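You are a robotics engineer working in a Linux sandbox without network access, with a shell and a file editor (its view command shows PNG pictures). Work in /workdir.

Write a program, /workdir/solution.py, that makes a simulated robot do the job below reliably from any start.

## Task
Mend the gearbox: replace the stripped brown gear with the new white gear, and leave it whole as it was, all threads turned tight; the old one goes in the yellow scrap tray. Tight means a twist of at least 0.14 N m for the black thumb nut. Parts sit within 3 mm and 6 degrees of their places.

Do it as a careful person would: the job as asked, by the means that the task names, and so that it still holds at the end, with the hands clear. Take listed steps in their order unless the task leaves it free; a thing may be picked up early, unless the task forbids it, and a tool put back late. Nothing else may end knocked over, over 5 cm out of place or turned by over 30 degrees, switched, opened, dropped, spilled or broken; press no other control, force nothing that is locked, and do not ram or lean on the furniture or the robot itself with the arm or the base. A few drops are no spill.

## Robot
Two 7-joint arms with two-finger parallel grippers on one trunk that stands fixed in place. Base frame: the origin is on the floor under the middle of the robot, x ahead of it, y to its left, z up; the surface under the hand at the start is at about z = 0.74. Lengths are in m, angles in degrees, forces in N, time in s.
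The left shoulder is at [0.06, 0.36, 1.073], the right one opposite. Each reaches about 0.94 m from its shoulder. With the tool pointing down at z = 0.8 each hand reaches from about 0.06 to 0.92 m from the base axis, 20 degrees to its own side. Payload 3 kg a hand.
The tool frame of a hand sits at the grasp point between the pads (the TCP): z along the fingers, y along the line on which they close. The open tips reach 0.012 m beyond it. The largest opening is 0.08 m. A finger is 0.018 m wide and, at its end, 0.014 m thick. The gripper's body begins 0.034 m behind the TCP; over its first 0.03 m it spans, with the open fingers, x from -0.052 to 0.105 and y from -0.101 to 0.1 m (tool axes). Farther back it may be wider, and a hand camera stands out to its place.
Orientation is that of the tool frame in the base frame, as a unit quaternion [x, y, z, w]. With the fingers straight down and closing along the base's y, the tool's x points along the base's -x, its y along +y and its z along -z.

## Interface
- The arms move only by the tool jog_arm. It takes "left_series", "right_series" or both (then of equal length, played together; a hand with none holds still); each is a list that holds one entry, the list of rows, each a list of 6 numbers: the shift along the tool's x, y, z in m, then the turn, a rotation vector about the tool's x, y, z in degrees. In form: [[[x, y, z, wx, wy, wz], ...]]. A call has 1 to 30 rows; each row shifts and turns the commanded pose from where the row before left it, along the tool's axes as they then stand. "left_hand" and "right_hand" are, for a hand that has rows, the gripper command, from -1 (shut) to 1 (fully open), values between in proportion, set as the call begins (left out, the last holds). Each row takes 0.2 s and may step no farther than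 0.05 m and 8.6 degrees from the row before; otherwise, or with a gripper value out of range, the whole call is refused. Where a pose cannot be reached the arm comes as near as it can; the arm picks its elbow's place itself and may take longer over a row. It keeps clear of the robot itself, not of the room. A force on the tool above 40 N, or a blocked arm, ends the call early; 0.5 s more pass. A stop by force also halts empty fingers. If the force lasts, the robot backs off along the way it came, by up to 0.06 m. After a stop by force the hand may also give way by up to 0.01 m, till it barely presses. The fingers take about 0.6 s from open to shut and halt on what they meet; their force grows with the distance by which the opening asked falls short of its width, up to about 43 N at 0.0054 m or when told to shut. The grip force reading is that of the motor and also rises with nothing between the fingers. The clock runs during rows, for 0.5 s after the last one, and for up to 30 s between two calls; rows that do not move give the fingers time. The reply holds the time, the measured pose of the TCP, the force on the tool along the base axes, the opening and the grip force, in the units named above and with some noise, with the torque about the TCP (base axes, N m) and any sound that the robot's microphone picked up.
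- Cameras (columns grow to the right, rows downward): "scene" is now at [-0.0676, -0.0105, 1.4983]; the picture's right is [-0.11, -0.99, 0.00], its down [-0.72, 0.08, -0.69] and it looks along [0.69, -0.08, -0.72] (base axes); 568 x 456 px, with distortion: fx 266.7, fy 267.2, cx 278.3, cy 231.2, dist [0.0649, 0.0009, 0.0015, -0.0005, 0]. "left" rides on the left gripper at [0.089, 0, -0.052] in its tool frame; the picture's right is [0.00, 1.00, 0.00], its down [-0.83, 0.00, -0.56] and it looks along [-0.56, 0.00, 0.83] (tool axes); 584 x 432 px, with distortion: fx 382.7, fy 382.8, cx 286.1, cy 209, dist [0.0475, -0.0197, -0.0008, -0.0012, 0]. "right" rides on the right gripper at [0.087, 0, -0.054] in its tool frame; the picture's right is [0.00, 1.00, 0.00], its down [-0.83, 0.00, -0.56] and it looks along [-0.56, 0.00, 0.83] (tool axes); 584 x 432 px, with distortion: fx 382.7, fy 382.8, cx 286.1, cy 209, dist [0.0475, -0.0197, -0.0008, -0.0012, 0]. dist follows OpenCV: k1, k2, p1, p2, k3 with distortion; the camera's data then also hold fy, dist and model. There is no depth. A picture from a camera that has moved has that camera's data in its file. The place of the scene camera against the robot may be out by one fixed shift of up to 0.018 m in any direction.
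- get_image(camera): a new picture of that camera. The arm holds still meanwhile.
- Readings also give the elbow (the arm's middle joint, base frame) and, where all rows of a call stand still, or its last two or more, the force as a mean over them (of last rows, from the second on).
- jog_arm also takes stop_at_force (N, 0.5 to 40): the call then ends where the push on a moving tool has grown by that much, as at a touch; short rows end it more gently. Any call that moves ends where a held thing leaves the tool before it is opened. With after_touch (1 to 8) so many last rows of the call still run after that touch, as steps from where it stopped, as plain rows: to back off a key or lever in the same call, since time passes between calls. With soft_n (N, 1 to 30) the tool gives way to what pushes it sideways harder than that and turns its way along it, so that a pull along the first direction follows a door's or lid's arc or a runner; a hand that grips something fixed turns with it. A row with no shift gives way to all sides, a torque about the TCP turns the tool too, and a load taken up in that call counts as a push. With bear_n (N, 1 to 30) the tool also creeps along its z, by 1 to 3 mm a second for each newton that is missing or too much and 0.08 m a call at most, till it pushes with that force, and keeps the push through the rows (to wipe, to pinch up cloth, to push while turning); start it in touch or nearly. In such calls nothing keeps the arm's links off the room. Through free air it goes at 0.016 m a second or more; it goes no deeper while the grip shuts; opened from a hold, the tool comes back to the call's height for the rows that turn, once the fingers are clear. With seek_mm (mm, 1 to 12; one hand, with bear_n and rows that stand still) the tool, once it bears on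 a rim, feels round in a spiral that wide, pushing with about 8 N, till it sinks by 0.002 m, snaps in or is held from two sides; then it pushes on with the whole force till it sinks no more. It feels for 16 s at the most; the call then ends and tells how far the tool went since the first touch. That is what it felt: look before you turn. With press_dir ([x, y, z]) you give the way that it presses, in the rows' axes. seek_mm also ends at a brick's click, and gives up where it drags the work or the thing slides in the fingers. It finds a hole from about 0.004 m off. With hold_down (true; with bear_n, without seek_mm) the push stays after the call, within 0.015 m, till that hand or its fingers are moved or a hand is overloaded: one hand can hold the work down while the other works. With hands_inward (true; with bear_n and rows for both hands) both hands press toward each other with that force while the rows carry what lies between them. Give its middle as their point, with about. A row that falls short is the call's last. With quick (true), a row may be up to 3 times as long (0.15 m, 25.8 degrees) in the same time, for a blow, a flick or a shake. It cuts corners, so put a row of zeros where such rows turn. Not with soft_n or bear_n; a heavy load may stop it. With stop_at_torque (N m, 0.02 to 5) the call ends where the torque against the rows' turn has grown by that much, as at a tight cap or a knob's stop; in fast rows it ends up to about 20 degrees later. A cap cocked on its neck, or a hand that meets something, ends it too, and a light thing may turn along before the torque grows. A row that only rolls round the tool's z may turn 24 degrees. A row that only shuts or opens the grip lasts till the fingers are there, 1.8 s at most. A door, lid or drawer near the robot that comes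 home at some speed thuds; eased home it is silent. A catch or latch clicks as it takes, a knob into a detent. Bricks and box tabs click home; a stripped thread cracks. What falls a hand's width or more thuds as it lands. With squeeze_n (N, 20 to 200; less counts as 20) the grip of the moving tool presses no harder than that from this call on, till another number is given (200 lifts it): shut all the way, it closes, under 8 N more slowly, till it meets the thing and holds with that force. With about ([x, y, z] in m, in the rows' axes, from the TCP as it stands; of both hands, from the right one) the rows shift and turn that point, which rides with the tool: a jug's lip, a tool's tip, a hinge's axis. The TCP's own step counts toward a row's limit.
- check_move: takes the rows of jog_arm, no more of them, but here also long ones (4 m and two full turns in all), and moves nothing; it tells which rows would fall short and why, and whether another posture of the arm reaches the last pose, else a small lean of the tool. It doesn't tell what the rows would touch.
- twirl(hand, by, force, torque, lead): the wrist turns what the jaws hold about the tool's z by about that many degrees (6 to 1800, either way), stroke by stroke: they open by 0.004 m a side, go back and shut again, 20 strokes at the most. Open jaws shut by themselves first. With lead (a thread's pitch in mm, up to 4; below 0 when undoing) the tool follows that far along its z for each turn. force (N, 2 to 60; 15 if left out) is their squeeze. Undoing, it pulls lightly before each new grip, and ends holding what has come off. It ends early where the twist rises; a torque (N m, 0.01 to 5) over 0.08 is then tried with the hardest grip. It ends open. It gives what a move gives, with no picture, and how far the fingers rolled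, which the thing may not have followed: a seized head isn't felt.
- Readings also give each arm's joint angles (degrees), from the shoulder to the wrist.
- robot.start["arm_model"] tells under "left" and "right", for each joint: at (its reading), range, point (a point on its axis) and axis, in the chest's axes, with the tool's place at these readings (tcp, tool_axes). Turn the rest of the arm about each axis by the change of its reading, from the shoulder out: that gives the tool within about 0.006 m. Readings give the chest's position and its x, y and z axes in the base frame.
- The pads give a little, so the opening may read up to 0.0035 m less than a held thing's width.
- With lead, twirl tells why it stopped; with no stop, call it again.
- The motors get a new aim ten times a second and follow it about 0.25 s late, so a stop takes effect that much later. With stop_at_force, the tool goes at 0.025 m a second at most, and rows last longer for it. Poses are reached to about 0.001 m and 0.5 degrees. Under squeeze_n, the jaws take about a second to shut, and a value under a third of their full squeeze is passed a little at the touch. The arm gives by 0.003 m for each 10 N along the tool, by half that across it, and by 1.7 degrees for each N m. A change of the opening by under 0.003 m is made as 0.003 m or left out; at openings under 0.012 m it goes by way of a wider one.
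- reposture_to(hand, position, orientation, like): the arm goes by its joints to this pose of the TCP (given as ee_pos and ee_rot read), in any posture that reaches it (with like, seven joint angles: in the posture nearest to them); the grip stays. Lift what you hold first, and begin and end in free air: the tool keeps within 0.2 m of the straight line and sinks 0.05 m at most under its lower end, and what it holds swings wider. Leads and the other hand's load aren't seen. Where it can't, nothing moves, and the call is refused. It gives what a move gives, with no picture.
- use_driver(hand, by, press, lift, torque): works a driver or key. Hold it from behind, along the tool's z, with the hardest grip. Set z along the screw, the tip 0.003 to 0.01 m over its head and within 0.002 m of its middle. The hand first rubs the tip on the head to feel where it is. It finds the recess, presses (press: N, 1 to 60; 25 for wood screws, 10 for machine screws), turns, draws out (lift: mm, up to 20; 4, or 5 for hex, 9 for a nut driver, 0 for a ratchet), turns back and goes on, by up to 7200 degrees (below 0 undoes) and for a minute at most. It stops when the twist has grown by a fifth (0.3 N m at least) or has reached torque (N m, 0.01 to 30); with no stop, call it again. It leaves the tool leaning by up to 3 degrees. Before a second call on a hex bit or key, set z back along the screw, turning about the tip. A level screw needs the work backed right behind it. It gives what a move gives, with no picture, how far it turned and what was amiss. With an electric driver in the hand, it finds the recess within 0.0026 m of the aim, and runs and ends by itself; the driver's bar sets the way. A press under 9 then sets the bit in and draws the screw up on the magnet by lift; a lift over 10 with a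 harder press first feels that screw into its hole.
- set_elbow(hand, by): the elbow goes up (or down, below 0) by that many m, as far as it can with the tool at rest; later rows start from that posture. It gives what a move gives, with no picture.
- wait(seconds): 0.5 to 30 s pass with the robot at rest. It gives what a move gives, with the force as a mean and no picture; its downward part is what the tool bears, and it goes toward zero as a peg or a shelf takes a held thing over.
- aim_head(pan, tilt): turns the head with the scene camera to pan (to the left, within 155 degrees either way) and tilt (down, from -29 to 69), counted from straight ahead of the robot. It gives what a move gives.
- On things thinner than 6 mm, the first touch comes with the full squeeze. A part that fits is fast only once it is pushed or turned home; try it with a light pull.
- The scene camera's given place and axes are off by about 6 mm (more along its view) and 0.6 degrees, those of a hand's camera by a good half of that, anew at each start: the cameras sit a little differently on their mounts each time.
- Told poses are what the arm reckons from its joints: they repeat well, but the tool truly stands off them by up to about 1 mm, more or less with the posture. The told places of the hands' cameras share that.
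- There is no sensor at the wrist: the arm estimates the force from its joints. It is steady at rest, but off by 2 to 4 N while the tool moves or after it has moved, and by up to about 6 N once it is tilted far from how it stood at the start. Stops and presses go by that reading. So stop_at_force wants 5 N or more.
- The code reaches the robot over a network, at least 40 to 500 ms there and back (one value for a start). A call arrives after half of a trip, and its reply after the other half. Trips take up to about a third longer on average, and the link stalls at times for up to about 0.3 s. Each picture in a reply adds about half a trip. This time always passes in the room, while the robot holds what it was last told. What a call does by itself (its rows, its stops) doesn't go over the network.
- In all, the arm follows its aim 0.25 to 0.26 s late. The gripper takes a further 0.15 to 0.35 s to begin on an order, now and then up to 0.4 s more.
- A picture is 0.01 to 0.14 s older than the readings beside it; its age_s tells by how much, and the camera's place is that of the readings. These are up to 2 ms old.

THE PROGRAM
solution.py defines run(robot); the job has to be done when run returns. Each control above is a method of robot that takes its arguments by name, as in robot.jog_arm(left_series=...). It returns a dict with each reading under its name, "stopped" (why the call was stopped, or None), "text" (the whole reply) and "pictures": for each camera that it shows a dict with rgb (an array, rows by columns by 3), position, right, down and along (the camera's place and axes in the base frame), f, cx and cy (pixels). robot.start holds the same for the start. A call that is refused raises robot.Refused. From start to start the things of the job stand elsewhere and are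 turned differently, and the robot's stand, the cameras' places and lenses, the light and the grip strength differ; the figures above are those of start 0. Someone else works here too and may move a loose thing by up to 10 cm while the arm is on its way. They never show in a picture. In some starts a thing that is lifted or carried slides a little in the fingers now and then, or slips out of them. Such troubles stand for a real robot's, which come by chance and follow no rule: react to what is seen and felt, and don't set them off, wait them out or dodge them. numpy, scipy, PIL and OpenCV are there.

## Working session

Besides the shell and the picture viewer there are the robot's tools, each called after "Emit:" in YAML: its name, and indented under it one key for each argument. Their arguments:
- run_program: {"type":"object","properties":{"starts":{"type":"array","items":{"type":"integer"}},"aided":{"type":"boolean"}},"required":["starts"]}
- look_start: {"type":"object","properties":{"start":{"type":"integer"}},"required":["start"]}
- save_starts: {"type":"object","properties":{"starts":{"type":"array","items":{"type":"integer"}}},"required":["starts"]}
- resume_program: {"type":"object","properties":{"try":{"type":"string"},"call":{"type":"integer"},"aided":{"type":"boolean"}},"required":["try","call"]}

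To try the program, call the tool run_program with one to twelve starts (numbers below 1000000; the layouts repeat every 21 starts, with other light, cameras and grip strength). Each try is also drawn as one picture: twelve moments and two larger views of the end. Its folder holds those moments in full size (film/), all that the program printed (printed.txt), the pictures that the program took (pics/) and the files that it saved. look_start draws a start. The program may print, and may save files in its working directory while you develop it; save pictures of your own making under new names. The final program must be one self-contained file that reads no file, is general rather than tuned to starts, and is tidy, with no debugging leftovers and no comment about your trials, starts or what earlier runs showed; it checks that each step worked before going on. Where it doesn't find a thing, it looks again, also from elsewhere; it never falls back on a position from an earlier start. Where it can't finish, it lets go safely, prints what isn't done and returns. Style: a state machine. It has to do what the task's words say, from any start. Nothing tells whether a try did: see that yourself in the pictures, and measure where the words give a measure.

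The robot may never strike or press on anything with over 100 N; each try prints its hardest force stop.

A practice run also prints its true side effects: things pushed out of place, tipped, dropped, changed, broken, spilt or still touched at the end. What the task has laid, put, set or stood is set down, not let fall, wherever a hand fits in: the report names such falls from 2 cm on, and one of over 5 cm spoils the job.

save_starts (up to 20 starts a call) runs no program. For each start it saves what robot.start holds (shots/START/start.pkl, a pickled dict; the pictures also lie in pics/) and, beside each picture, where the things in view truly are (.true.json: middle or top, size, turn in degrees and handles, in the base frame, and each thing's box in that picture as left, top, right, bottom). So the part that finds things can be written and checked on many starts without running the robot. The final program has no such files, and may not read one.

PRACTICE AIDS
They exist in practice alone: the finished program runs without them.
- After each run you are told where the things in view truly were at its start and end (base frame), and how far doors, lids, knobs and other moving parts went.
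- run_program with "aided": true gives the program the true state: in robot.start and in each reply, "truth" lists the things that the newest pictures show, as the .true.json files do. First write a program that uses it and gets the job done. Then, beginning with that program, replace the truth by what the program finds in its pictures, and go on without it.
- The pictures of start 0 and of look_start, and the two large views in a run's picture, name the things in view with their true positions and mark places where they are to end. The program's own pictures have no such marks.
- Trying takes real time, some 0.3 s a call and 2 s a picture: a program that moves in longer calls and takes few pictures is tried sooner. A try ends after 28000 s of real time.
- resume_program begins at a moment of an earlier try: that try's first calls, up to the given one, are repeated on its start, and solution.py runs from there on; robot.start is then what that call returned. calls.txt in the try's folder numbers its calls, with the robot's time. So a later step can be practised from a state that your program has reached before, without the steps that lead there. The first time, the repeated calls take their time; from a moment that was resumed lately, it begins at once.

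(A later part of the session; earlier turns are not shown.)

View /workdir/tmp/a.png

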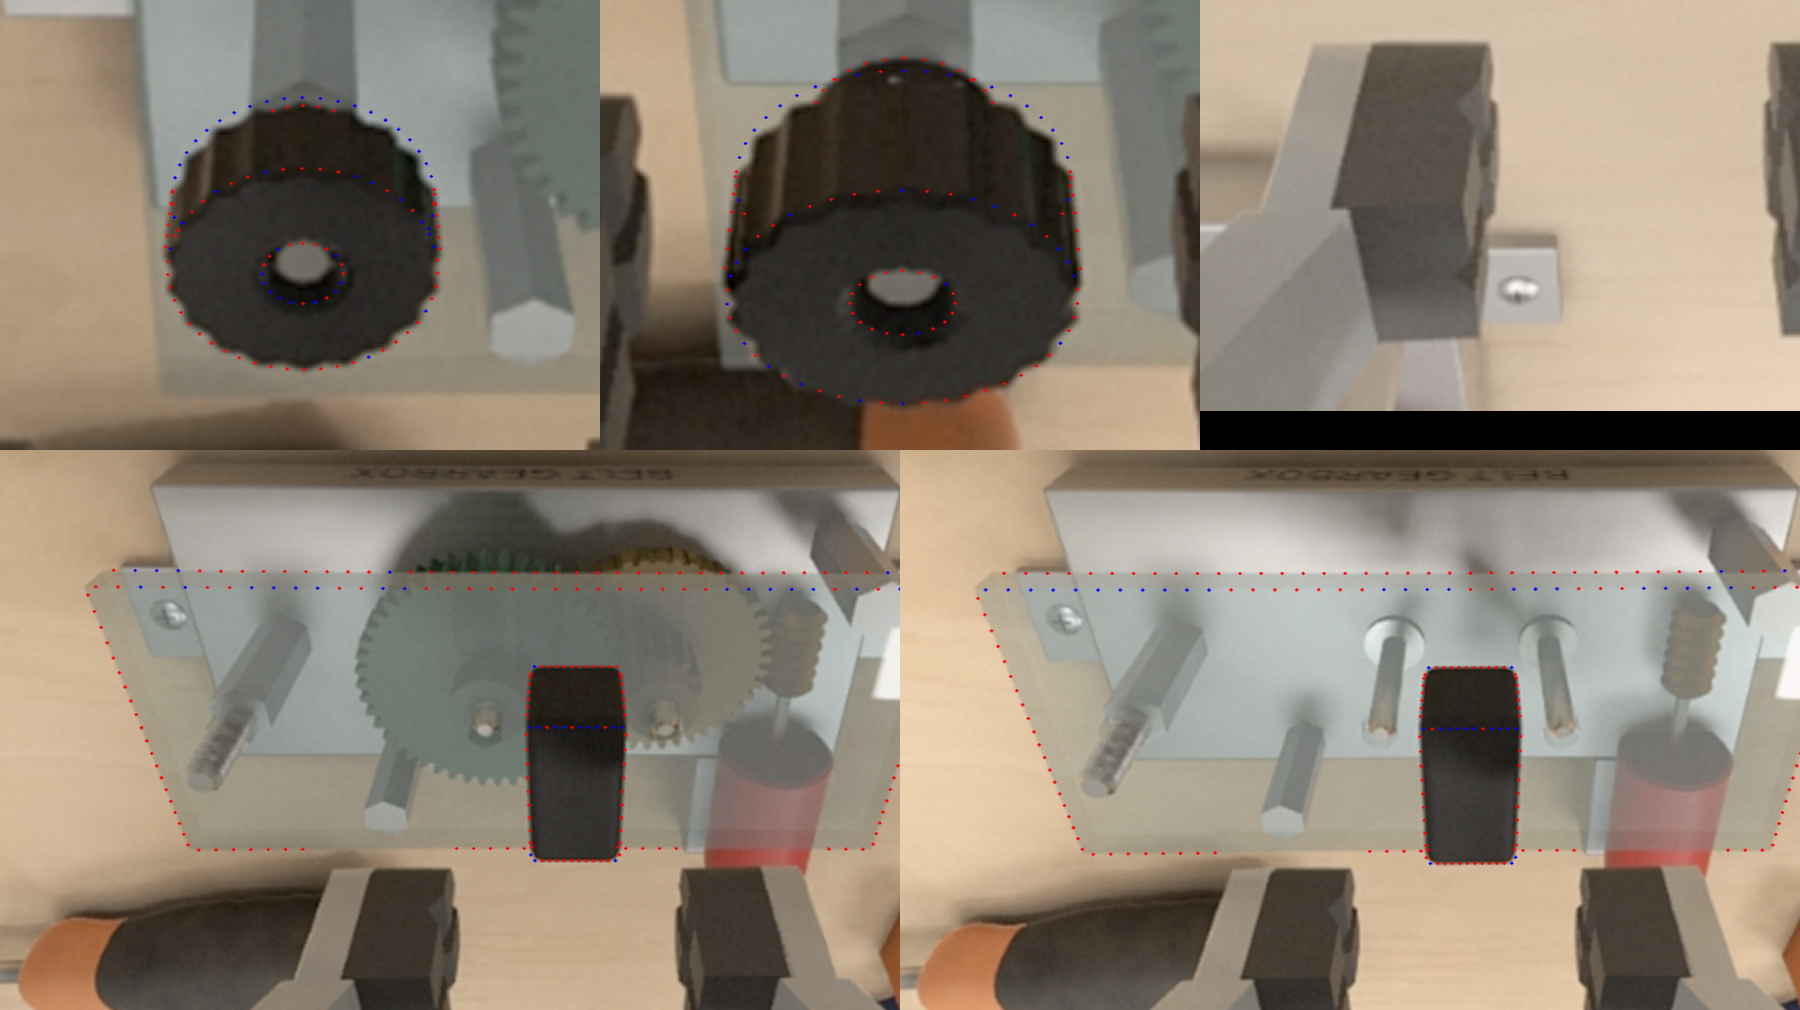

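```bash
cd /workdir && ls && ls dev runs shots | head -100 && cat dev/base.py && cat dev/v1.py
```

```text
dev
pics
runs
shots
solution.py
start0
tmp
dev:
base.py
ex1.py
ex2.py
ex3.py
ex4.py
ex5.py
ex6.py
ex7.py
g.pkl
meas.py
meas2.py
meas3.py
v1.py
vt.py

runs:
002_start1
004_start0
005_start0
006_start0
007_start0
008_start0
009_start0
010_start0

shots:
0
1
10
11
12
13
14
15
16
17
18
19
2
20
21
22
23
24
25
26
27
28
29
3
30
31
32
33
34
35
36
37
38
39
4
5
6
7
8
9
import numpy as np, cv2, pickle, time
from scipy.spatial.transform import Rotation as Rot
np.set_printoptions(suppress=True, linewidth=200)
def down(yaw=0.0, lean=0.0):
    """Tool pointing down, turned by yaw about base z; lean tips the fingers away from the camera."""
    R0 = np.array([[-1.,0,0],[0,1,0],[0,0,-1]])
    return Rot.from_euler('z', yaw, degrees=True).as_matrix() @ R0 @ Rot.from_euler('y', -lean, degrees=True).as_matrix()
STILL=[0.0]*6
LOG=[]
def G(w): return float(np.clip(w/0.04-1,-1,1))
class Arm:
    def __init__(s, robot, side, last):
        s.robot, s.side = robot, side
        s.note(last)
    def note(s, r):
        s.r = r
        s.p = np.array(r[s.side+'_ee_pos']); s.R = Rot.from_quat(r[s.side+'_ee_rot']).as_matrix()
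        s.f = np.array(r[s.side+'_wrist_force']); s.w = r[s.side+'_width']; s.tq=np.array(r[s.side+'_torque'])
        return r
    def rows(s, p, R, step=0.04, turn=8.0):
        p0, R0 = s.p, s.R
        rv = Rot.from_matrix(R0.T @ R).as_rotvec()
        d = np.asarray(p) - p0
        n = max(1, int(np.ceil(max(np.linalg.norm(d)/step, np.degrees(np.linalg.norm(rv))/turn))))
        out = []; Rk = R0
        for k in range(n):
            out.append([float(v) for v in np.r_[Rk.T @ d / n, np.degrees(rv)/n]])
            Rk = Rk @ Rot.from_rotvec(rv/n).as_matrix()
        return out
    def jog(s, rows, grip=None, **kw):
        a = {s.side+'_series': [rows]}
        if grip is not None: a[s.side+'_hand'] = float(grip)
        return s.note(s.robot.jog_arm(**a, **kw))
    def go(s, p, R=None, grip=None, step=0.04, turn=8.0, still=1, **kw):
        R = s.R if R is None else R
        rows = s.rows(p, R, step, turn)+[STILL]*still
        for i in range(0, len(rows), 30):
            r = s.jog(rows[i:i+30], grip, **kw)
            if r['stopped']: break
        s.cp, s.cR = np.array(p, float), R.copy()
        return r
    def fine(s,p,R,n=3,tol=0.00015):
        s.go(p,R)
        for k in range(n):
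            if np.linalg.norm(s.p-p)<tol: break
            s.go(p,R)
    def err(s):
        return np.round((s.p-s.cp)*1000,2), np.round(np.degrees(Rot.from_matrix(s.R @ s.cR.T).as_rotvec()),2)
    def say(s,tag):
        r=s.r
        extra=[l for l in r['text'].split('\n') if not l.startswith(('left_','right_','chest','head','time_s','left joints','right joints','stops so','stopped'))]
        print(f"{tag}: t={r['time_s']} p={s.p} rv={np.round(np.degrees(Rot.from_matrix(s.R@down().T).as_rotvec()),2)} f={s.f} tq={s.tq} w={s.w} gf={r[s.side+'_grip_force']} stop={str(r['stopped'])[:110]} {extra}")
    def pic(s,tag):
        r=s.robot.get_image(camera=s.side)
        P=r['pictures'][s.side]
        cv2.imwrite(f'v_{tag}.png',P['rgb'][...,::-1])
        pickle.dump(dict(P=P,p=s.p,R=s.R,w=s.w,side=s.side,truth=r.get('truth')),open(f'v_{tag}.pkl','wb'))
        return r
def truth(r):
    return {x['name']: x for x in r.get('truth')}
def tsay(r,*names):
    T=truth(r)
    for n in T:
        if any(k in n for k in names): print('   TRUTH',n,T[n].get('centre'),T[n].get('yaw'),T[n].get('tilt'),T[n].get('foot_top_z'))
def shift(A,d,step=0.02,still=1,grip=None,**kw):
    d=np.array(d,float); n=max(1,int(np.ceil(np.linalg.norm(d)/step)))
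    return A.jog([[float(v) for v in A.R.T@d/n]+[0,0,0]]*n+[STILL]*still,grip,**kw)
def touch(A,depth,force=6,step=0.002):
    return shift(A,[0,0,-depth],step=step,still=0,stop_at_force=force)
import numpy as np, cv2, pickle
from scipy.spatial import ConvexHull
from scipy.spatial.transform import Rotation
np.set_printoptions(suppress=True, linewidth=200, precision=3)
MM = 0.001
def frame(p=(0,0,0), R=None):
    T=np.eye(4); T[:3,3]=p
    if R is not None: T[:3,:3]=R
    return T
def nudge(x):
    return frame(x[:3], cv2.Rodrigues(np.array(x[3:6],float))[0])
def inv(T):
    return frame(-T[:3,:3].T@T[:3,3], T[:3,:3].T)
def mv(T,P): return np.asarray(P)@T[:3,:3].T+T[:3,3]
class View:
    def __init__(s,P,tool,w):
        s.rgb=P['rgb']; s.f=np.array([P['f'],P['fy']]); s.c=np.array([P['cx'],P['cy']]); s.dist=np.array(P['dist'],float)
        s.told=frame(P['position'],Rotation.from_matrix(np.array([P['right'],P['down'],P['along']]).T).as_matrix())
        s.tool=tool; s.w=w
        im=cv2.GaussianBlur(s.rgb.astype(np.float32),(0,0),0.7)
        s.gx=cv2.Scharr(im,-1,1,0)/32; s.gy=cv2.Scharr(im,-1,0,1)/32
        s.level=cv2.GaussianBlur(im.mean(2),(0,0),1.5)+15
    def px(s,q):
        z=np.maximum(q[...,2],0.01); x=q[...,0]/z; y=q[...,1]/z
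        k1,k2,p1,p2,k3=s.dist; r2=np.minimum(x*x+y*y,2.5); g=1+r2*(k1+r2*(k2+r2*k3))
        return np.stack([x*g+2*p1*x*y+p2*(r2+2*x*x), y*g+p1*(r2+2*y*y)+2*p2*x*y],-1)*s.f+s.c
    def edges(s,uv,n,reach):
        t=np.arange(-reach-0.5,reach+0.6,0.5)
        m=(uv[:,None]+n[:,None]*t[None,:,None]).astype(np.float32)
        gx=cv2.remap(s.gx,m,None,cv2.INTER_CUBIC); gy=cv2.remap(s.gy,m,None,cv2.INTER_CUBIC)
        lev=cv2.remap(s.level,m,None,cv2.INTER_LINEAR,borderValue=255)
        nx,ny=n[:,0,None,None],n[:,1,None,None]
        g=np.linalg.norm(gx*nx+gy*ny,axis=2); side=np.linalg.norm(gx*ny-gy*nx,axis=2)
        rel=np.maximum(g-0.7*side,0)/lev
        peak=(g[:,1:-1]>=g[:,:-2])&(g[:,1:-1]>g[:,2:])
        score=peak*np.sqrt(rel[:,1:-1])*np.exp(-0.5*(t[1:-1]/(0.7*reach))**2)
        k=score.argmax(1)+1; i=np.arange(len(k))
        a,b,c=g[i,k-1],g[i,k],g[i,k+1]
        off=t[k]+0.25*np.clip((a-c)/np.minimum(a-2*b+c,-1e-6),-1,1)
        w=np.clip((rel[i,k]-0.012)/0.05,0,1)*(score[i,k-1]>0)
        return off,w
def load(f):
    d=pickle.load(open(f,'rb'))
    v=View(d['P'],frame(d['p'],d['R']),d['w']); v.name=f; v.truth=d.get('truth'); return v
def ring(r,z,n=48,c=(0,0),a0=0):
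    a=a0+np.arange(n)*2*np.pi/n
    return np.c_[c[0]+r*np.cos(a),c[1]+r*np.sin(a),np.full(n,z)]
def rect(x0,x1,y0,y1,z): return np.array([[x0,y0,z],[x1,y0,z],[x1,y1,z],[x0,y1,z]],float)
def teeth(N,rt,rr,z,a0,tip=0.22,base=0.62):
    a=((np.arange(N)[:,None]+np.array([-base,-tip,tip,base])/2)*2*np.pi/N+a0).ravel()
    r=np.tile([rr,rt,rt,rr],N)
    return np.c_[r*np.cos(a),r*np.sin(a),np.full(len(a),z)]
def path(V,counts,closed=True):
    V=np.asarray(V,float); W=np.roll(V,-1,0)
    if not closed: V,W=V[:-1],W[:-1]
    P=[];D=[]
    for a,b,n in zip(V,W,np.resize(counts,len(V))):
        if n==0: continue
        t=(np.arange(n)+0.5)/n
        P.append(a+t[:,None]*(b-a)); D.append(np.tile((b-a)/np.linalg.norm(b-a),(n,1)))
    return np.vstack(P),np.vstack(D)
def circle(r,z,n=48,c=(0,0)):
    P=ring(r,z,n,c); D=np.c_[-(P[:,1]-c[1]),P[:,0]-c[0],np.zeros(n)]/r
    return P,D
def rod(a,b,r,eye,n=10):
    a=np.array(a,float);b=np.array(b,float); d=(b-a)/np.linalg.norm(b-a)
    e=eye-a; e=e-d*(e@d); L=np.linalg.norm(e); e/=L; s=np.cross(d,e); c=r/L
    t=(np.arange(n)+0.5)[:,None]/n
    P=np.vstack([a+t*(b-a)+r*(c*e+k*np.sqrt(1-c*c)*s) for k in (-1,1)])
    return P,np.tile(d,(2*n,1))
def hull(V):
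    return np.unique(np.round(ConvexHull(V).equations,7),axis=0)
def prism(V,z0): return np.vstack([V,np.c_[V[:,:2],np.full(len(V),z0)]])
def hidden(P,eye,E,slack=0.3):
    a=P@E[:,:3].T+E[:,3]+slack; b=(eye@E[:,:3].T+E[:,3]+slack)[None]
    with np.errstate(divide='ignore',invalid='ignore'):
        t=a/(a-b)
    lo=np.where((a>0)&(b<=0),t,0).max(1); hi=np.where((a<=0)&(b>0),t,1).min(1)
    return (lo<hi)&~((a>0)&(b>0)).any(1)
def draw(v,uv,k=3,col=(0,0,255),box=None,img=None,w=None):
    if img is None:
        img=cv2.resize(v.rgb[...,::-1],None,fx=k,fy=k,interpolation=cv2.INTER_CUBIC); img=(255*(img/255.)**0.7).astype(np.uint8)
    for i,u in enumerate(uv):
        cv2.circle(img,tuple(np.round(((u+0.5)*k-0.5)*8).astype(int)),8,col if w is None or w[i]>0.2 else (255,0,0),-1,cv2.LINE_AA,3)
    return img
```

```bash
cd /workdir && cat dev/meas.py && cat dev/ex6.py && cat dev/ex7.py
```

```text
from v1 import *
import sys
def solve(model,g,free,views,reaches,prior={}):
    """model(g,v,eye_fn)-> dict name:(P,D) in world mm, solids"""
    keys=list(free)
    def cam(g,i):
        T=views[i].told@nudge([g['hx']*MM,g['hy']*MM,g['hz']*MM,*np.radians([g['ha'],g['hb'],g['hc']])])
        T=T.copy(); T[:3,3]+=np.array([g.get(f'v{i}{a}',0) for a in 'xyz'])*MM
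        return T
    def pts(g,i,vis=None):
        v=views[i]; T=cam(g,i); eye=T[:3,3]/MM
        E,S=model(g,v,eye,vis is None)
        P=np.vstack([e[0] for e in E.values()]); D=np.vstack([e[1] for e in E.values()])
        names=np.concatenate([[n]*len(e[0]) for n,e in E.items()])
        Ti=inv(T)
        if vis is None:
            uv=v.px(mv(Ti,P*MM)); vis=(uv>4).all(1)&(uv<np.array(v.rgb.shape[1::-1])-5).all(1)
            for s in S: vis&=~hidden(P,eye,hull(s))
            if not getattr(v,'nofing',0):
              for k in (-1,1):
                F=np.array([[x,k*(v.w/2/MM+y),z] for x,y,z in [(x,y,z) for x in(-10,10) for y,z in [(-1,13),(15,13),(-1,-10),(28,-12),(10,-40),(45,-40)]]])
                vis&=~hidden(P,eye,hull(mv(v.tool,F*MM)/MM))
        uv=v.px(mv(Ti,P[vis]*MM)); t=v.px(mv(Ti,(P[vis]+0.01*D[vis])*MM))-uv
        t/=np.linalg.norm(t,axis=1)[:,None]
        return uv,np.c_[-t[:,1],t[:,0]],vis,names[vis]
    g0=dict(g)
    for reach in reaches:
        J=[];r=[];W=[];NM=[];out=[]
        for i,v in enumerate(views):
            uv,n,vis,names=pts(g,i); off,w=v.edges(uv,n,reach)
            Ji=np.zeros((len(uv),len(keys)))
            for j,k in enumerate(keys):
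                if k[0]=='v' and k[1].isdigit() and int(k[1:-1])!=i: continue
                g2=dict(g); g2[k]+=0.01
                Ji[:,j]=((pts(g2,i,vis)[0]-uv)*n).sum(1)/0.01
            J.append(Ji);r.append(off);W.append(w);NM.append(names);out.append((uv,w*(abs(off)<1)))
        J=np.vstack(J);r=np.concatenate(r);W=np.concatenate(W);NM=np.concatenate(NM)
        sig=np.array([free[k] for k in keys]); d0=np.array([g[k]-g0[k] for k in keys]); dx=np.zeros(len(keys))
        for it in range(6):
            w=W/(1+((r-J@dx)/max(0.4,reach/4))**2)
            H=(J*w[:,None]).T@J+np.diag(1/sig**2)
            dx=np.linalg.solve(H,(J*w[:,None]).T@r-d0/sig**2)
        for k,d in zip(keys,dx): g[k]+=d
    sd=np.sqrt(np.diag(np.linalg.inv(H)))
    print(' '.join(f'{k}={g[k]:.2f}({s:.2f})' for k,s in zip(keys,sd)))
    print(' '.join(f'{n}:{np.median(abs(r[(NM==n)&(W>0.2)])) if ((NM==n)&(W>0.2)).any() else -1:.2f}/{(W[NM==n]>0.2).mean():.1f}' for n in dict.fromkeys(NM)))
    return g,out
def shift(e,c): return e[0]+c,e[1]
def gear_spectrum(v,T,c,z,r0,r1):
    a=np.arange(720)*np.pi/360
    prof=0
    for r in np.linspace(r0,r1,4):
        uv=v.px(mv(inv(T),np.c_[c[0]+r*np.cos(a),c[1]+r*np.sin(a),np.full(720,z)]*MM)).astype(np.float32)
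        prof=prof+cv2.remap(v.rgb.astype(np.float32),uv[None],None,cv2.INTER_LINEAR)[0]
    F=np.fft.rfft(prof,axis=0); A=np.linalg.norm(F,axis=1); A[:8]=0
    k=np.argsort(-A)[:4]; return k,A[k],np.degrees(-np.angle(F[k].sum(1)))/k
if __name__=='__main__':
    views=[load(f'../runs/007_start0/v_{n}.pkl') for n in 'open_0_0 open_0_25 open_-90_0 open_70_0 green_above green_at brown_above'.split()]
    views+=[load(f'../runs/008_start0/v_{n}.pkl') for n in 'bare_0_25 bare_-60_0 green_above'.split()]
    g=dict(hx=1.5,hy=0,hz=-4,ha=0,hb=0,hc=0,ox=735,oy=21.3,oz=740,px0=-31,px1=31,py0=-60,py1=74,pz=12,tx=11,ty0=-76,ty1=90,tz=3,
       sy=-43,s1x=25,s1y=-21,s2x=-21,s2y=65,sz=38,s1r=4.5,s2r=5.6,by=31,gz=29.2,gr=24.8,grr=22.7,gp=0,N=48,tip=.36,base=.7,gh=37,ghr=7,bh=36.5,bhr=6.3,my=58.3,mz=15.5,mr=12,mx0=27,mx1=60,shr=2.5,str=3)
    def model(g,v,eye,solids):
        c=np.array([g['ox'],g['oy'],g['oz']]); e=eye-c; E={}; S=[]
        E['plate']=path(rect(g['px0'],g['px1'],g['py0'],g['py1'],g['pz']),[20,40])
        E['tab0']=path([[-g['tx'],g['py0'],g['tz']],[-g['tx'],g['ty0'],g['tz']],[g['tx'],g['ty0'],g['tz']],[g['tx'],g['py0'],g['tz']]],8,False)
        E['tab1']=path([[-g['tx'],g['py1'],g['tz']],[-g['tx'],g['ty1'],g['tz']],[g['tx'],g['ty1'],g['tz']],[g['tx'],g['py1'],g['tz']]],8,False)
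        E['s1']=path(ring(g['s1r'],g['sz'],6,(g['s1x'],g['s1y'])),3)
        E['s2']=path(ring(g['s2r'],g['sz'],6,(g['s2x'],g['s2y'])),3)
        E['motor']=rod([g['mx0']+2,g['my'],g['mz']],[g['mx1']-2,g['my'],g['mz']],g['mr'],e)
        E['stud']=rod([0,g['sy'],39],[0,g['sy'],52],g['str'],e)
        if 'bare' in v.name:
            E['shg']=rod([0,0,16],[0,0,39],g['shr'],e); E['shb']=rod([0,g['by'],16],[0,g['by'],39],g['shr'],e)
        else:
            E['ghub']=circle(g['ghr'],g['gh'],30); E['bhub']=circle(g['bhr'],g['bh'],30,(0,g['by']))
            if 'gp' in g: E['green']=path(teeth(g['N'],g['gr'],g['grr'],g['gz'],np.radians(g['gp']),g['tip'],g['base']),1)
        if solids:
            S=[prism(rect(g['px0'],g['px1'],g['py0'],g['py1'],g['pz']),0),prism(ring(g['s1r']+1,g['sz'],6,(g['s1x'],g['s1y'])),12),prism(ring(g['s2r']+1,g['sz'],6,(g['s2x'],g['s2y'])),12),prism(ring(6,38,6,(0,g['sy'])),12),prism(ring(2.9,54,12,(0,g['sy'])),12)]
            m=ring(g['mr']-.2,0,16); S.append(np.vstack([np.c_[np.full(16,x),g['my']+m[:,0],g['mz']+m[:,1]] for x in(g['mx0'],g['mx1'])]))
            S+=[prism(ring(2.4,43,12,(0,y)),12) for y in (0,g['by'])]
            if 'bare' not in v.name: S+=[prism(ring(22.5,g['gz'],24),23),prism(ring(6.5,g['gh'],16),23),prism(ring(21,19,24,(0,g['by'])),14),prism(ring(6.3,g['bh'],16,(0,g['by'])),14)]
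        return {k:shift(x,c) for k,x in E.items()},[s+c for s in S]
    g['hx']=0;g['hz']=0
    # start from hand-picked points
    from scipy.optimize import least_squares
    obs=[(0,(70+749/4-.5,80+572/4-.5),(735,21.3,783)),(0,(70+1085/4-.5,80+572/4-.5),(735,52,783)),(1,(45+842/4-.5,80+670/4-.5),(735,21.3,783)),(1,(45+1191/4-.5,80+670/4-.5),(735,52,783)),(2,(1450-1168,242),(735,21.3,783)),(3,(275,631-432),(735,21.3,783)),(4,(864-584,712-432),(735,21.3,783))]
    def res(h): return np.concatenate([views[i].px(mv(inv(views[i].told@nudge([*(h[:3]*MM),*np.radians(h[3:])])),np.array(X)*MM))-uv for i,uv,X in obs]+[h[3:]/0.3])
    h=least_squares(res,np.zeros(6)); print(h.x,h.fun)
    g.update(zip(['hx','hy','hz','ha','hb','hc'],h.x))
    free=dict(hx=3,hy=3,hz=3,ha=.4,hb=.4,hc=.4,ox=1,oy=1,px0=3,px1=3,py0=3,py1=3,pz=2,tx=2,ty0=2,ty1=2,tz=1,s1x=2,s1y=2,s2x=2,s2y=2,sz=0.3,s1r=1,s2r=1,oz=1,gz=1,gr=1,grr=1,gp=1,gh=0.3,ghr=1,bh=1,bhr=1,my=2,mz=2,mr=1,shr=.5,str=.5)
    for i in range(len(views)):
        for a in 'xyz': g[f'v{i}{a}']=0; free[f'v{i}{a}']=0.15
    g,out=solve(model,g,free,views,[8,6,5,4,3,2,2])
    T=views[2].told@nudge([g['hx']*MM,g['hy']*MM,g['hz']*MM,*np.radians([g['ha'],g['hb'],g['hc']])])
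    print(gear_spectrum(views[2],T,(g['ox'],g['oy']),770,22,23))
    print(gear_spectrum(views[2],T,(g['ox'],g['oy']+g['by']),759,20,21))
    pickle.dump(g,open('g.pkl','wb'))
    cv2.imwrite('../tmp/a.png',np.vstack([np.hstack([draw(views[i],out[i][0],2,w=out[i][1])[:660,130:1030] for i in ii]) for ii in [(0,1),(2,8)]]))
def phases(A,tag,xy,zs,name,angles):
    for a in angles:
        shift(A,[0,0,0.013],step=0.004)
        A.go([*xy,zs+0.012],down(-60+a))
        touch(A,0.016,force=7); A.say(f'{tag} {a} touch'); tsay(A.r,name,'white')
        if A.p[2]>zs+0.001:
            A.pic(f'{tag}_{a}')
            A.jog([[0,0,0,0,0,1.5]]*6,bear_n=6); A.say(tag+' turn'); tsay(A.r,name,'white')
def run(robot):
    A = Arm(robot,'left',robot.start)
    R=down(-60)
    A.go([0.735,0.021,0.7822],R,step=0.01)
    A.jog([STILL]*5,grip=-1,squeeze_n=30); A.say('green shut'); zg=A.p[2]
    phases(A,'green',[0.735,0.021],zg,'green',[2,4,5.5])
    shift(A,[0,0,0.035],step=0.005)
    A.go([0.63,0.04,0.82],R); A.go([0.63,0.04,0.775],R)
    touch(A,0.015); zgt=A.p[2]
    A.jog([STILL]*4,grip=G(0.022))
    shift(A,[0,0,0.05])
    A.go([0.735,0.052,0.81],R); A.go([0.735,0.052,0.778],R,step=0.01)
    A.jog([STILL]*5,grip=-1,squeeze_n=30); A.say('white shut'); zw=A.p[2]
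    phases(A,'white',[0.735,0.052],zw,'white',[2,4,6,12])
    A.jog([STILL]*4,grip=G(0.022))
    shift(A,[0,0,0.04]); A.pic('white_only')
    A.go([0.63,0.04,0.82],R); A.go([0.63,0.04,zgt],R,step=0.01)
    A.jog([STILL]*5,grip=-1,squeeze_n=30)
    shift(A,[0,0,0.05],step=0.02)
    A.go([0.735,0.021,zg+0.034],R,still=2)
    touch(A,0.04,force=7); A.say('green touch'); tsay(A.pic('green_touch'),'green','white')
    if A.p[2]>zg+0.001:
        A.jog([[0,0,0,0,0,1.5]]*6,bear_n=6); A.say('green turn'); tsay(A.r,'green','white')
    A.jog([STILL]*4,grip=G(0.022))
    shift(A,[0,0,0.04]); A.pic('both')
    R=down(0)
    A.go([0.70,0.24,0.82],R,grip=G(0.03)); A.pic('cover_table2'); A.go([0.7005,0.24,0.7605],R,step=0.01)
    A.jog([STILL]*5,grip=-1,squeeze_n=30); A.say('cover shut')
    shift(A,[0,0,0.065],step=0.02)
    A.go([0.735,0.0357,0.82],R,still=2); tsay(A.pic('cover_over'),'cover')
    touch(A,0.03,force=7); A.say('cover touch'); tsay(A.pic('cover_touch'),'cover')
    A.jog([STILL]*4,grip=G(0.03))
    shift(A,[0,0,0.03]); tsay(A.pic('cover_on'),'cover')
    A.go([0.65,-0.02,0.82],R); A.go([0.65,-0.02,0.755],R,step=0.01)
    A.jog([STILL]*5,grip=-1,squeeze_n=30); A.say('nut shut')
    shift(A,[0,0,0.065],step=0.02)
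    A.go([0.735,-0.022,0.82],R,still=2); tsay(A.pic('nut_over'),'nut')
    touch(A,0.02,force=6); A.say('nut touch'); tsay(A.pic('nut_touch'),'nut')
    for k in range(4):
        r=A.note(robot.twirl(hand='left',by=[360,1800,720,360][k],lead=1.0,force=25,torque=0.2)); A.say('twirl')
        tsay(A.pic(f'nut_on{k}'),'nut')
        if r['stopped']: break
    shift(A,[0,0,0.04]); tsay(A.pic('end'),'nut','cover','gear')
def phases(A,tag,xy,zs,name,angles):
    for a in angles:
        shift(A,[0,0,0.011],step=0.004)
        if A.r['stopped']: A.say('lift failed'); return
        A.go([*xy,zs+0.011],down(-60+a))
        touch(A,0.016,force=7); A.say(f'{tag} {a} touch'); tsay(A.r,name,'white gear')
        if A.p[2]>zs+0.001:
            A.pic(f'{tag}_{a}')
            A.jog([[0,0,0,0,0,1.5]]*6,bear_n=6); A.say(tag+' turn'); tsay(A.r,name,'white gear')
def run(robot):
    A = Arm(robot,'left',robot.start)
    R=down(-60)
    A.go([0.735,0.021,0.7822],R,step=0.01)
    A.jog([STILL]*5,grip=-1,squeeze_n=30); A.say('green shut'); zg=A.p[2]
    phases(A,'green',[0.735,0.021],zg,'green gear',[2,5.5])
    shift(A,[0,0,0.035],step=0.005)
    A.go([0.63,0.04,0.82],R); A.go([0.63,0.04,0.775],R)
    touch(A,0.015); zgt=A.p[2]
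    A.jog([STILL]*4,grip=G(0.022))
    shift(A,[0,0,0.05])
    A.go([0.735,0.052,0.81],R); A.go([0.735,0.052,0.778],R,step=0.01)
    A.jog([STILL]*5,grip=-1,squeeze_n=30); A.say('white shut'); zw=A.p[2]
    phases(A,'white',[0.735,0.052],zw,'white gear',[2,4,6,12])
    A.jog([STILL]*4,grip=G(0.022))
    shift(A,[0,0,0.04]); A.pic('white_only')
    A.go([0.63,0.04,0.82],R); A.go([0.63,0.04,zgt],R,step=0.01)
    A.jog([STILL]*5,grip=-1,squeeze_n=30)
    shift(A,[0,0,0.05],step=0.02)
    A.go([0.735,0.021,zg+0.034],R,still=2)
    touch(A,0.04,force=7); A.say('green touch'); tsay(A.pic('green_touch'),'green gear','white gear')
    if A.p[2]>zg+0.001:
        A.jog([[0,0,0,0,0,1.5]]*6,bear_n=6); A.say('green turn'); tsay(A.r,'green gear','white gear')
    A.jog([STILL]*4,grip=G(0.022))
    shift(A,[0,0,0.04]); A.pic('both')
```

```bash
cd /workdir && cat dev/meas2.py dev/meas3.py | cut -c1-260; ls shots/0 shots/0/pics runs/009_start0 runs/009_start0/pics | head -80; cat shots/0/pics/*scene*.true.json | head -c 3000
```

```text
from meas import *
G0=pickle.load(open('g.pkl','rb')); H={k:G0[k] for k in 'hx hy hz ha hb hc'.split()}
def camT(v): return v.told@nudge([H['hx']*MM,H['hy']*MM,H['hz']*MM,*np.radians([H['ha'],H['hb'],H['hc']])])
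def L(run,names): return [load(f'../runs/{run}_start0/v_{n}.pkl') for n in names.split()]
def vfree(g,free,views):
    for i in range(len(views)):
        for a in 'xyz': g[f'v{i}{a}']=0; free[f'v{i}{a}']=0.15
def tile(v,o,k=4,size=(450,600)):
    c=np.median(o[0],0); im=draw(v,o[0],k,w=o[1]); im=cv2.copyMakeBorder(im,600,600,600,600,0)
    x,y=(c*k).astype(int)+600; return im[y-size[0]//2:y+size[0]//2,x-size[1]//2:x+size[1]//2]
tiles=[]
def gearmodel(g,v,eye,solids):
    c=np.array([g['x'],g['y'],g['z']]); E={}
    E['hub']=circle(g['hr'],g['hh'],30)
    if g['bore']: E['bore']=circle(g['br'],g['hh'],20)
    E['teeth']=path(teeth(g['N'],g['rt'],g['rr'],g['wz'],np.radians(g['ph']),g['tip'],g['base']),1)
    S=[prism(ring(g['hr'],g['hh'],16),g['wz'])] if solids else []
    return {k:shift(x,c) for k,x in E.items()},[s+c for s in S]
def doit(views,g,Ns):
    for v in views[:2]: print(gear_spectrum(v,camT(v),(g['x'],g['y']),g['z']+g['wz'],g['rr']+.3,g['rt']-.3))
    for N in Ns:
        best=[]
        for ph in np.arange(8)*45/N:
            v=views[0]; g.update(N=N,ph=ph); E,_=gearmodel(g,v,None,False); P,D=E['teeth']; Ti=inv(camT(v))
            uv=v.px(mv(Ti,P*MM)); t=v.px(mv(Ti,(P+.01*D)*MM))-uv; t/=np.linalg.norm(t,axis=1)[:,None]
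            off,w=v.edges(uv,np.c_[-t[:,1],t[:,0]],1.5); best.append((w*np.exp(-off**2)).mean())
        g2=dict(g); g2['ph']=np.argmax(best)*45/N
        free=dict(x=1,y=1,hr=1,hh=.3,wz=1,rt=1,rr=1,ph=2,tip=.2,base=.2,br=1); vfree(g2,free,views)
        print(N,np.round(best,2)); g2,out=solve(gearmodel,g2,free,views,[2,2,1.5,1.5])
    tiles.extend([tile(views[i],out[i]) for i in (0,-1)])
if __name__=='__main__':
    doit(L('007','white_above2 white_above white_at')+L('008','white_above'),dict(H,x=629.2,y=122.5,z=740,hr=6.5,hh=22.6,br=2.6,bore=1,rt=21.8,rr=19.6,wz=5,tip=.25,base=.6),[42,43,44])
    doit(L('007','open_-90_0 open_0_0 open_70_0 green_above open_0_25'),dict(H,x=735,y=20.35,z=754,hr=7,hh=23,br=2.6,bore=0,rt=23.6,rr=21.5,wz=16,tip=.25,base=.6),[45,46,47,48])
    vs=L('007','nut_table nut_held')+L('009','nut_over cover_over')
    t2=[cv2.resize((255*(v.rgb[a:a+112,b:b+150,::-1]/255.)**0.5).astype(np.uint8),(600,450),interpolation=cv2.INTER_CUBIC) for v,a,b in [(vs[0],170,210),(vs[1],285,210)]]
    cv2.imwrite('../tmp/a.png',np.vstack([np.hstack(tiles[:2]+t2[:1]),np.hstack(tiles[2:4]+t2[1:])]))
from meas2 import *
doit(L('007','white_above2 white_above white_at')+L('008','white_above'),dict(H,x=629.2,y=122.15,z=740,hr=6.5,hh=22.6,br=2.6,bore=1,rt=22.8,rr=20.7,wz=6.5,tip=.36,base=.7),[43,44])
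tiles.clear()
def nutmodel(g,v,eye,solids):
    c=np.array([g['x'],g['y'],g['z']]); E={}
    E['hole']=circle(g['br'],g['h'],20)
    E['rim']=circle(g['r'],g['h'],48)
    E['side']=rod([0,0,5],[0,0,13],g['r2'],eye-c,6)
    E['low']=circle(g['r2'],g['h0'],48)
    E['collar']=circle(g['cr'],0,30)
    S=[prism(ring(g['r']-.3,g['h'],24),g['h0']),prism(ring(g['cr'],g['h0'],24),0)] if solids else []
    return {k:shift(x,c) for k,x in E.items()},[s+c for s in S]
views=L('005','nut_above nut_at')+[load('../runs/007_start0/v_cover_above.pkl')][:0]+L('005','nut_shut')
g=dict(H,x=735,y=G0['oy']-43,z=783,br=3.3,h=14,r=10.3,r2=10.3,h0=4,cr=6)
free=dict(x=1,y=1,br=1,h=1,r=1,r2=1,h0=2,cr=2); vfree(g,free,views)
g,out=solve(nutmodel,g,free,views,[4,3,2,2]); tiles+=[tile(views[0],out[0]),tile(views[1],out[1])]
def covermodel(g,v,eye,solids):
    c=np.array([g['x'],g['y'],g['z']]); E={}
    E['top']=path(rect(-g['cx'],g['cx'],g['y0'],g['y1'],g['t']),[20,40])
    E['bot']=path(rect(-g['cx'],g['cx'],g['y0'],g['y1'],0),[20,40])
    E['htop']=path(rect(-g['a'],g['a'],g['b0'],g['b1'],g['h']),[10,12])
    E['hbot']=path(rect(-g['a'],g['a'],g['b0'],g['b1'],g['t']),[10,12])
    for i,q in enumerate(rect(-g['a'],g['a'],g['b0'],g['b1'],0)):
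        E[f'hv{i}']=path([q+[0,0,g['t']+2],q+[0,0,g['h']-2]],6,False)
    S=[prism(rect(-g['a'],g['a'],g['b0'],g['b1'],g['h']),g['t']),prism(rect(-g['cx'],g['cx'],g['y0'],g['y1'],g['t']),0)] if solids else []
    return {k:shift(x,c) for k,x in E.items()},[s+c for s in S]
views=L('007','cover_above cover_above2 cover_at')+L('009','cover_on end nut_over')
g=dict(H,x=735,y=G0['oy'],z=778,cx=28,y0=-57.5,y1=71.5,t=5,a=14,b0=8,b1=22.5,h=21)
free=dict(cx=1,y0=1,y1=1,t=1,a=3,b0=2,b1=2,h=.5); vfree(g,free,views)
g,out=solve(covermodel,g,free,views,[6,4,3,2,2]); 
im=np.hstack([draw(views[i],out[i][0],2,w=out[i][1])[200:760,:900] for i in (1,3)])
v=L('007','white_above')[0]
f=cv2.resize((255*(v.rgb[295:432,140:420,::-1]/255.)**0.5).astype(np.uint8),None,fx=3,fy=3,interpolation=cv2.INTER_CUBIC)
top=np.zeros((450,1800,3),np.uint8); top[:,:1200]=np.hstack(tiles); top[:411,1200:]=f[:,:600]
cv2.imwrite('../tmp/a.png',np.vstack([top,im]))
runs/009_start0:
calls.txt
film
film.png
pics
printed.txt
solution.py
v_both.pkl
v_both.png
v_cover_on.pkl
v_cover_on.png
v_cover_over.pkl
v_cover_over.png
v_cover_table2.pkl
v_cover_table2.png
v_cover_touch.pkl
v_cover_touch.png
v_end.pkl
v_end.png
v_green_touch.pkl
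v_green_touch.png
v_nut_on0.pkl
v_nut_on0.png
v_nut_on1.pkl
v_nut_on1.png
v_nut_on2.pkl
v_nut_on2.png
v_nut_on3.pkl
v_nut_on3.png
v_nut_over.pkl
v_nut_over.png
v_nut_touch.pkl
v_nut_touch.png
v_white_12.pkl
v_white_12.png
v_white_4.pkl
v_white_4.png
v_white_6.pkl
v_white_6.png
v_white_only.pkl
v_white_only.png

runs/009_start0/pics:
124_left.json
124_left.png
130_left.json
130_left.png
135_left.json
135_left.png
140_left.json
140_left.png
147_left.json
147_left.png
152_left.json
152_left.png
154_left.json
154_left.png
159_left.json
159_left.png
161_left.json
161_left.png
165_left.json
165_left.png
171_left.json
171_left.png
173_left.json
173_left.png
176_left.json
176_left.png
179_left.json
179_left.png
182_left.json
182_left.png
184_left.json
184_left.png
186_left.json
186_left.png

shots/0:
pics
{"time_s": 0.0, "things": [{"name": "new white gear", "centre": [0.629, 0.123, 0.751], "size": [0.043, 0.043, 0.022], "yaw": -67.0, "tilt": 0, "foot_top_z": [0.74, 0.763], "box": [219, 234, 231, 244]}, {"name": "large green gear", "centre": [0.735, 0.021, 0.766], "size": [0.047, 0.047, 0.023], "yaw": -90.0, "tilt": 0, "foot_top_z": [0.754, 0.777], "box": [245, 209, 257, 219]}, {"name": "clear gearbox cover", "centre": [0.735, 0.028, 0.788], "size": [0.129, 0.056, 0.021], "yaw": -90.0, "tilt": 0, "foot_top_z": [0.778, 0.799], "box": [232, 204, 266, 217]}, {"name": "black thumb nut", "centre": [0.735, -0.022, 0.79], "size": [0.021, 0.021, 0.014], "yaw": -90.0, "tilt": 0, "foot_top_z": [0.783, 0.797], "box": [259, 205, 264, 211]}, {"name": "stripped brown gear", "centre": [0.735, 0.052, 0.765], "size": [0.043, 0.043, 0.022], "yaw": -90.0, "tilt": 0, "foot_top_z": [0.754, 0.777], "box": [237, 212, 248, 220]}, {"name": "scrap", "top": [0.666, -0.131, 0.744], "size": [0.104, 0.084],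 "yaw": -66.0}, {"name": "yellow scrap tray", "centre": [0.666, -0.131, 0.751], "size": [0.11, 0.09, 0.022], "yaw": -66.0, "tilt": 0, "foot_top_z": [0.74, 0.762], "box": [274, 212, 309, 239]}, {"name": "cross screwdriver", "centre": [0.845, -0.11, 0.755], "size": [0.204, 0.034, 0.031], "yaw": -82.0, "tilt": 0, "foot_top_z": [0.74, 0.771], "handles": [[0.837, -0.054, 0.755]], "box": [257, 194, 303, 203]}, {"name": "white block", "centre": [0.838, 0.194, 0.752], "size": [0.025, 0.025, 0.025], "yaw": -22.0, "tilt": 0, "foot_top_z": [0.74, 0.765], "box": [205, 198, 214, 207]}, {"name": "green block", "centre": [0.843, 0.246, 0.752], "size": [0.025, 0.025, 0.025], "yaw": -39.0, "tilt": 0, "foot_top_z": [0.74, 0.765], "box": [191, 198, 201, 207]}, {"name": "orange block", "centre": [0.843, 0.142, 0.752], "size": [0.025, 0.025, 0.025], "yaw": -5.0, "tilt": 0, "foot_top_z": [0.74, 0.765], "box": [218, 197, 226, 205]}, {"name": "parts scale tare button", "centre": [0.874, -0.325, 0.759], "handles": [[0.874, -0.325, 0.761]], "moves": "slides", "axis": [0.0, 0.0, -1.0], "now": -0.0, "shut_open": [0.0, 0.002]}, {"name": "front carton flap", "centre": [0.878, 0.387, 0.825], "handles": [[0.859, 0.387, 0.835]], "moves": "turns", "axis": [0.0, 1.0, 0.0], "pivot": [0.902, 0.387, 0.815], "now": 25.0, "shut_open": [180.0, 0.0]}]}
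```

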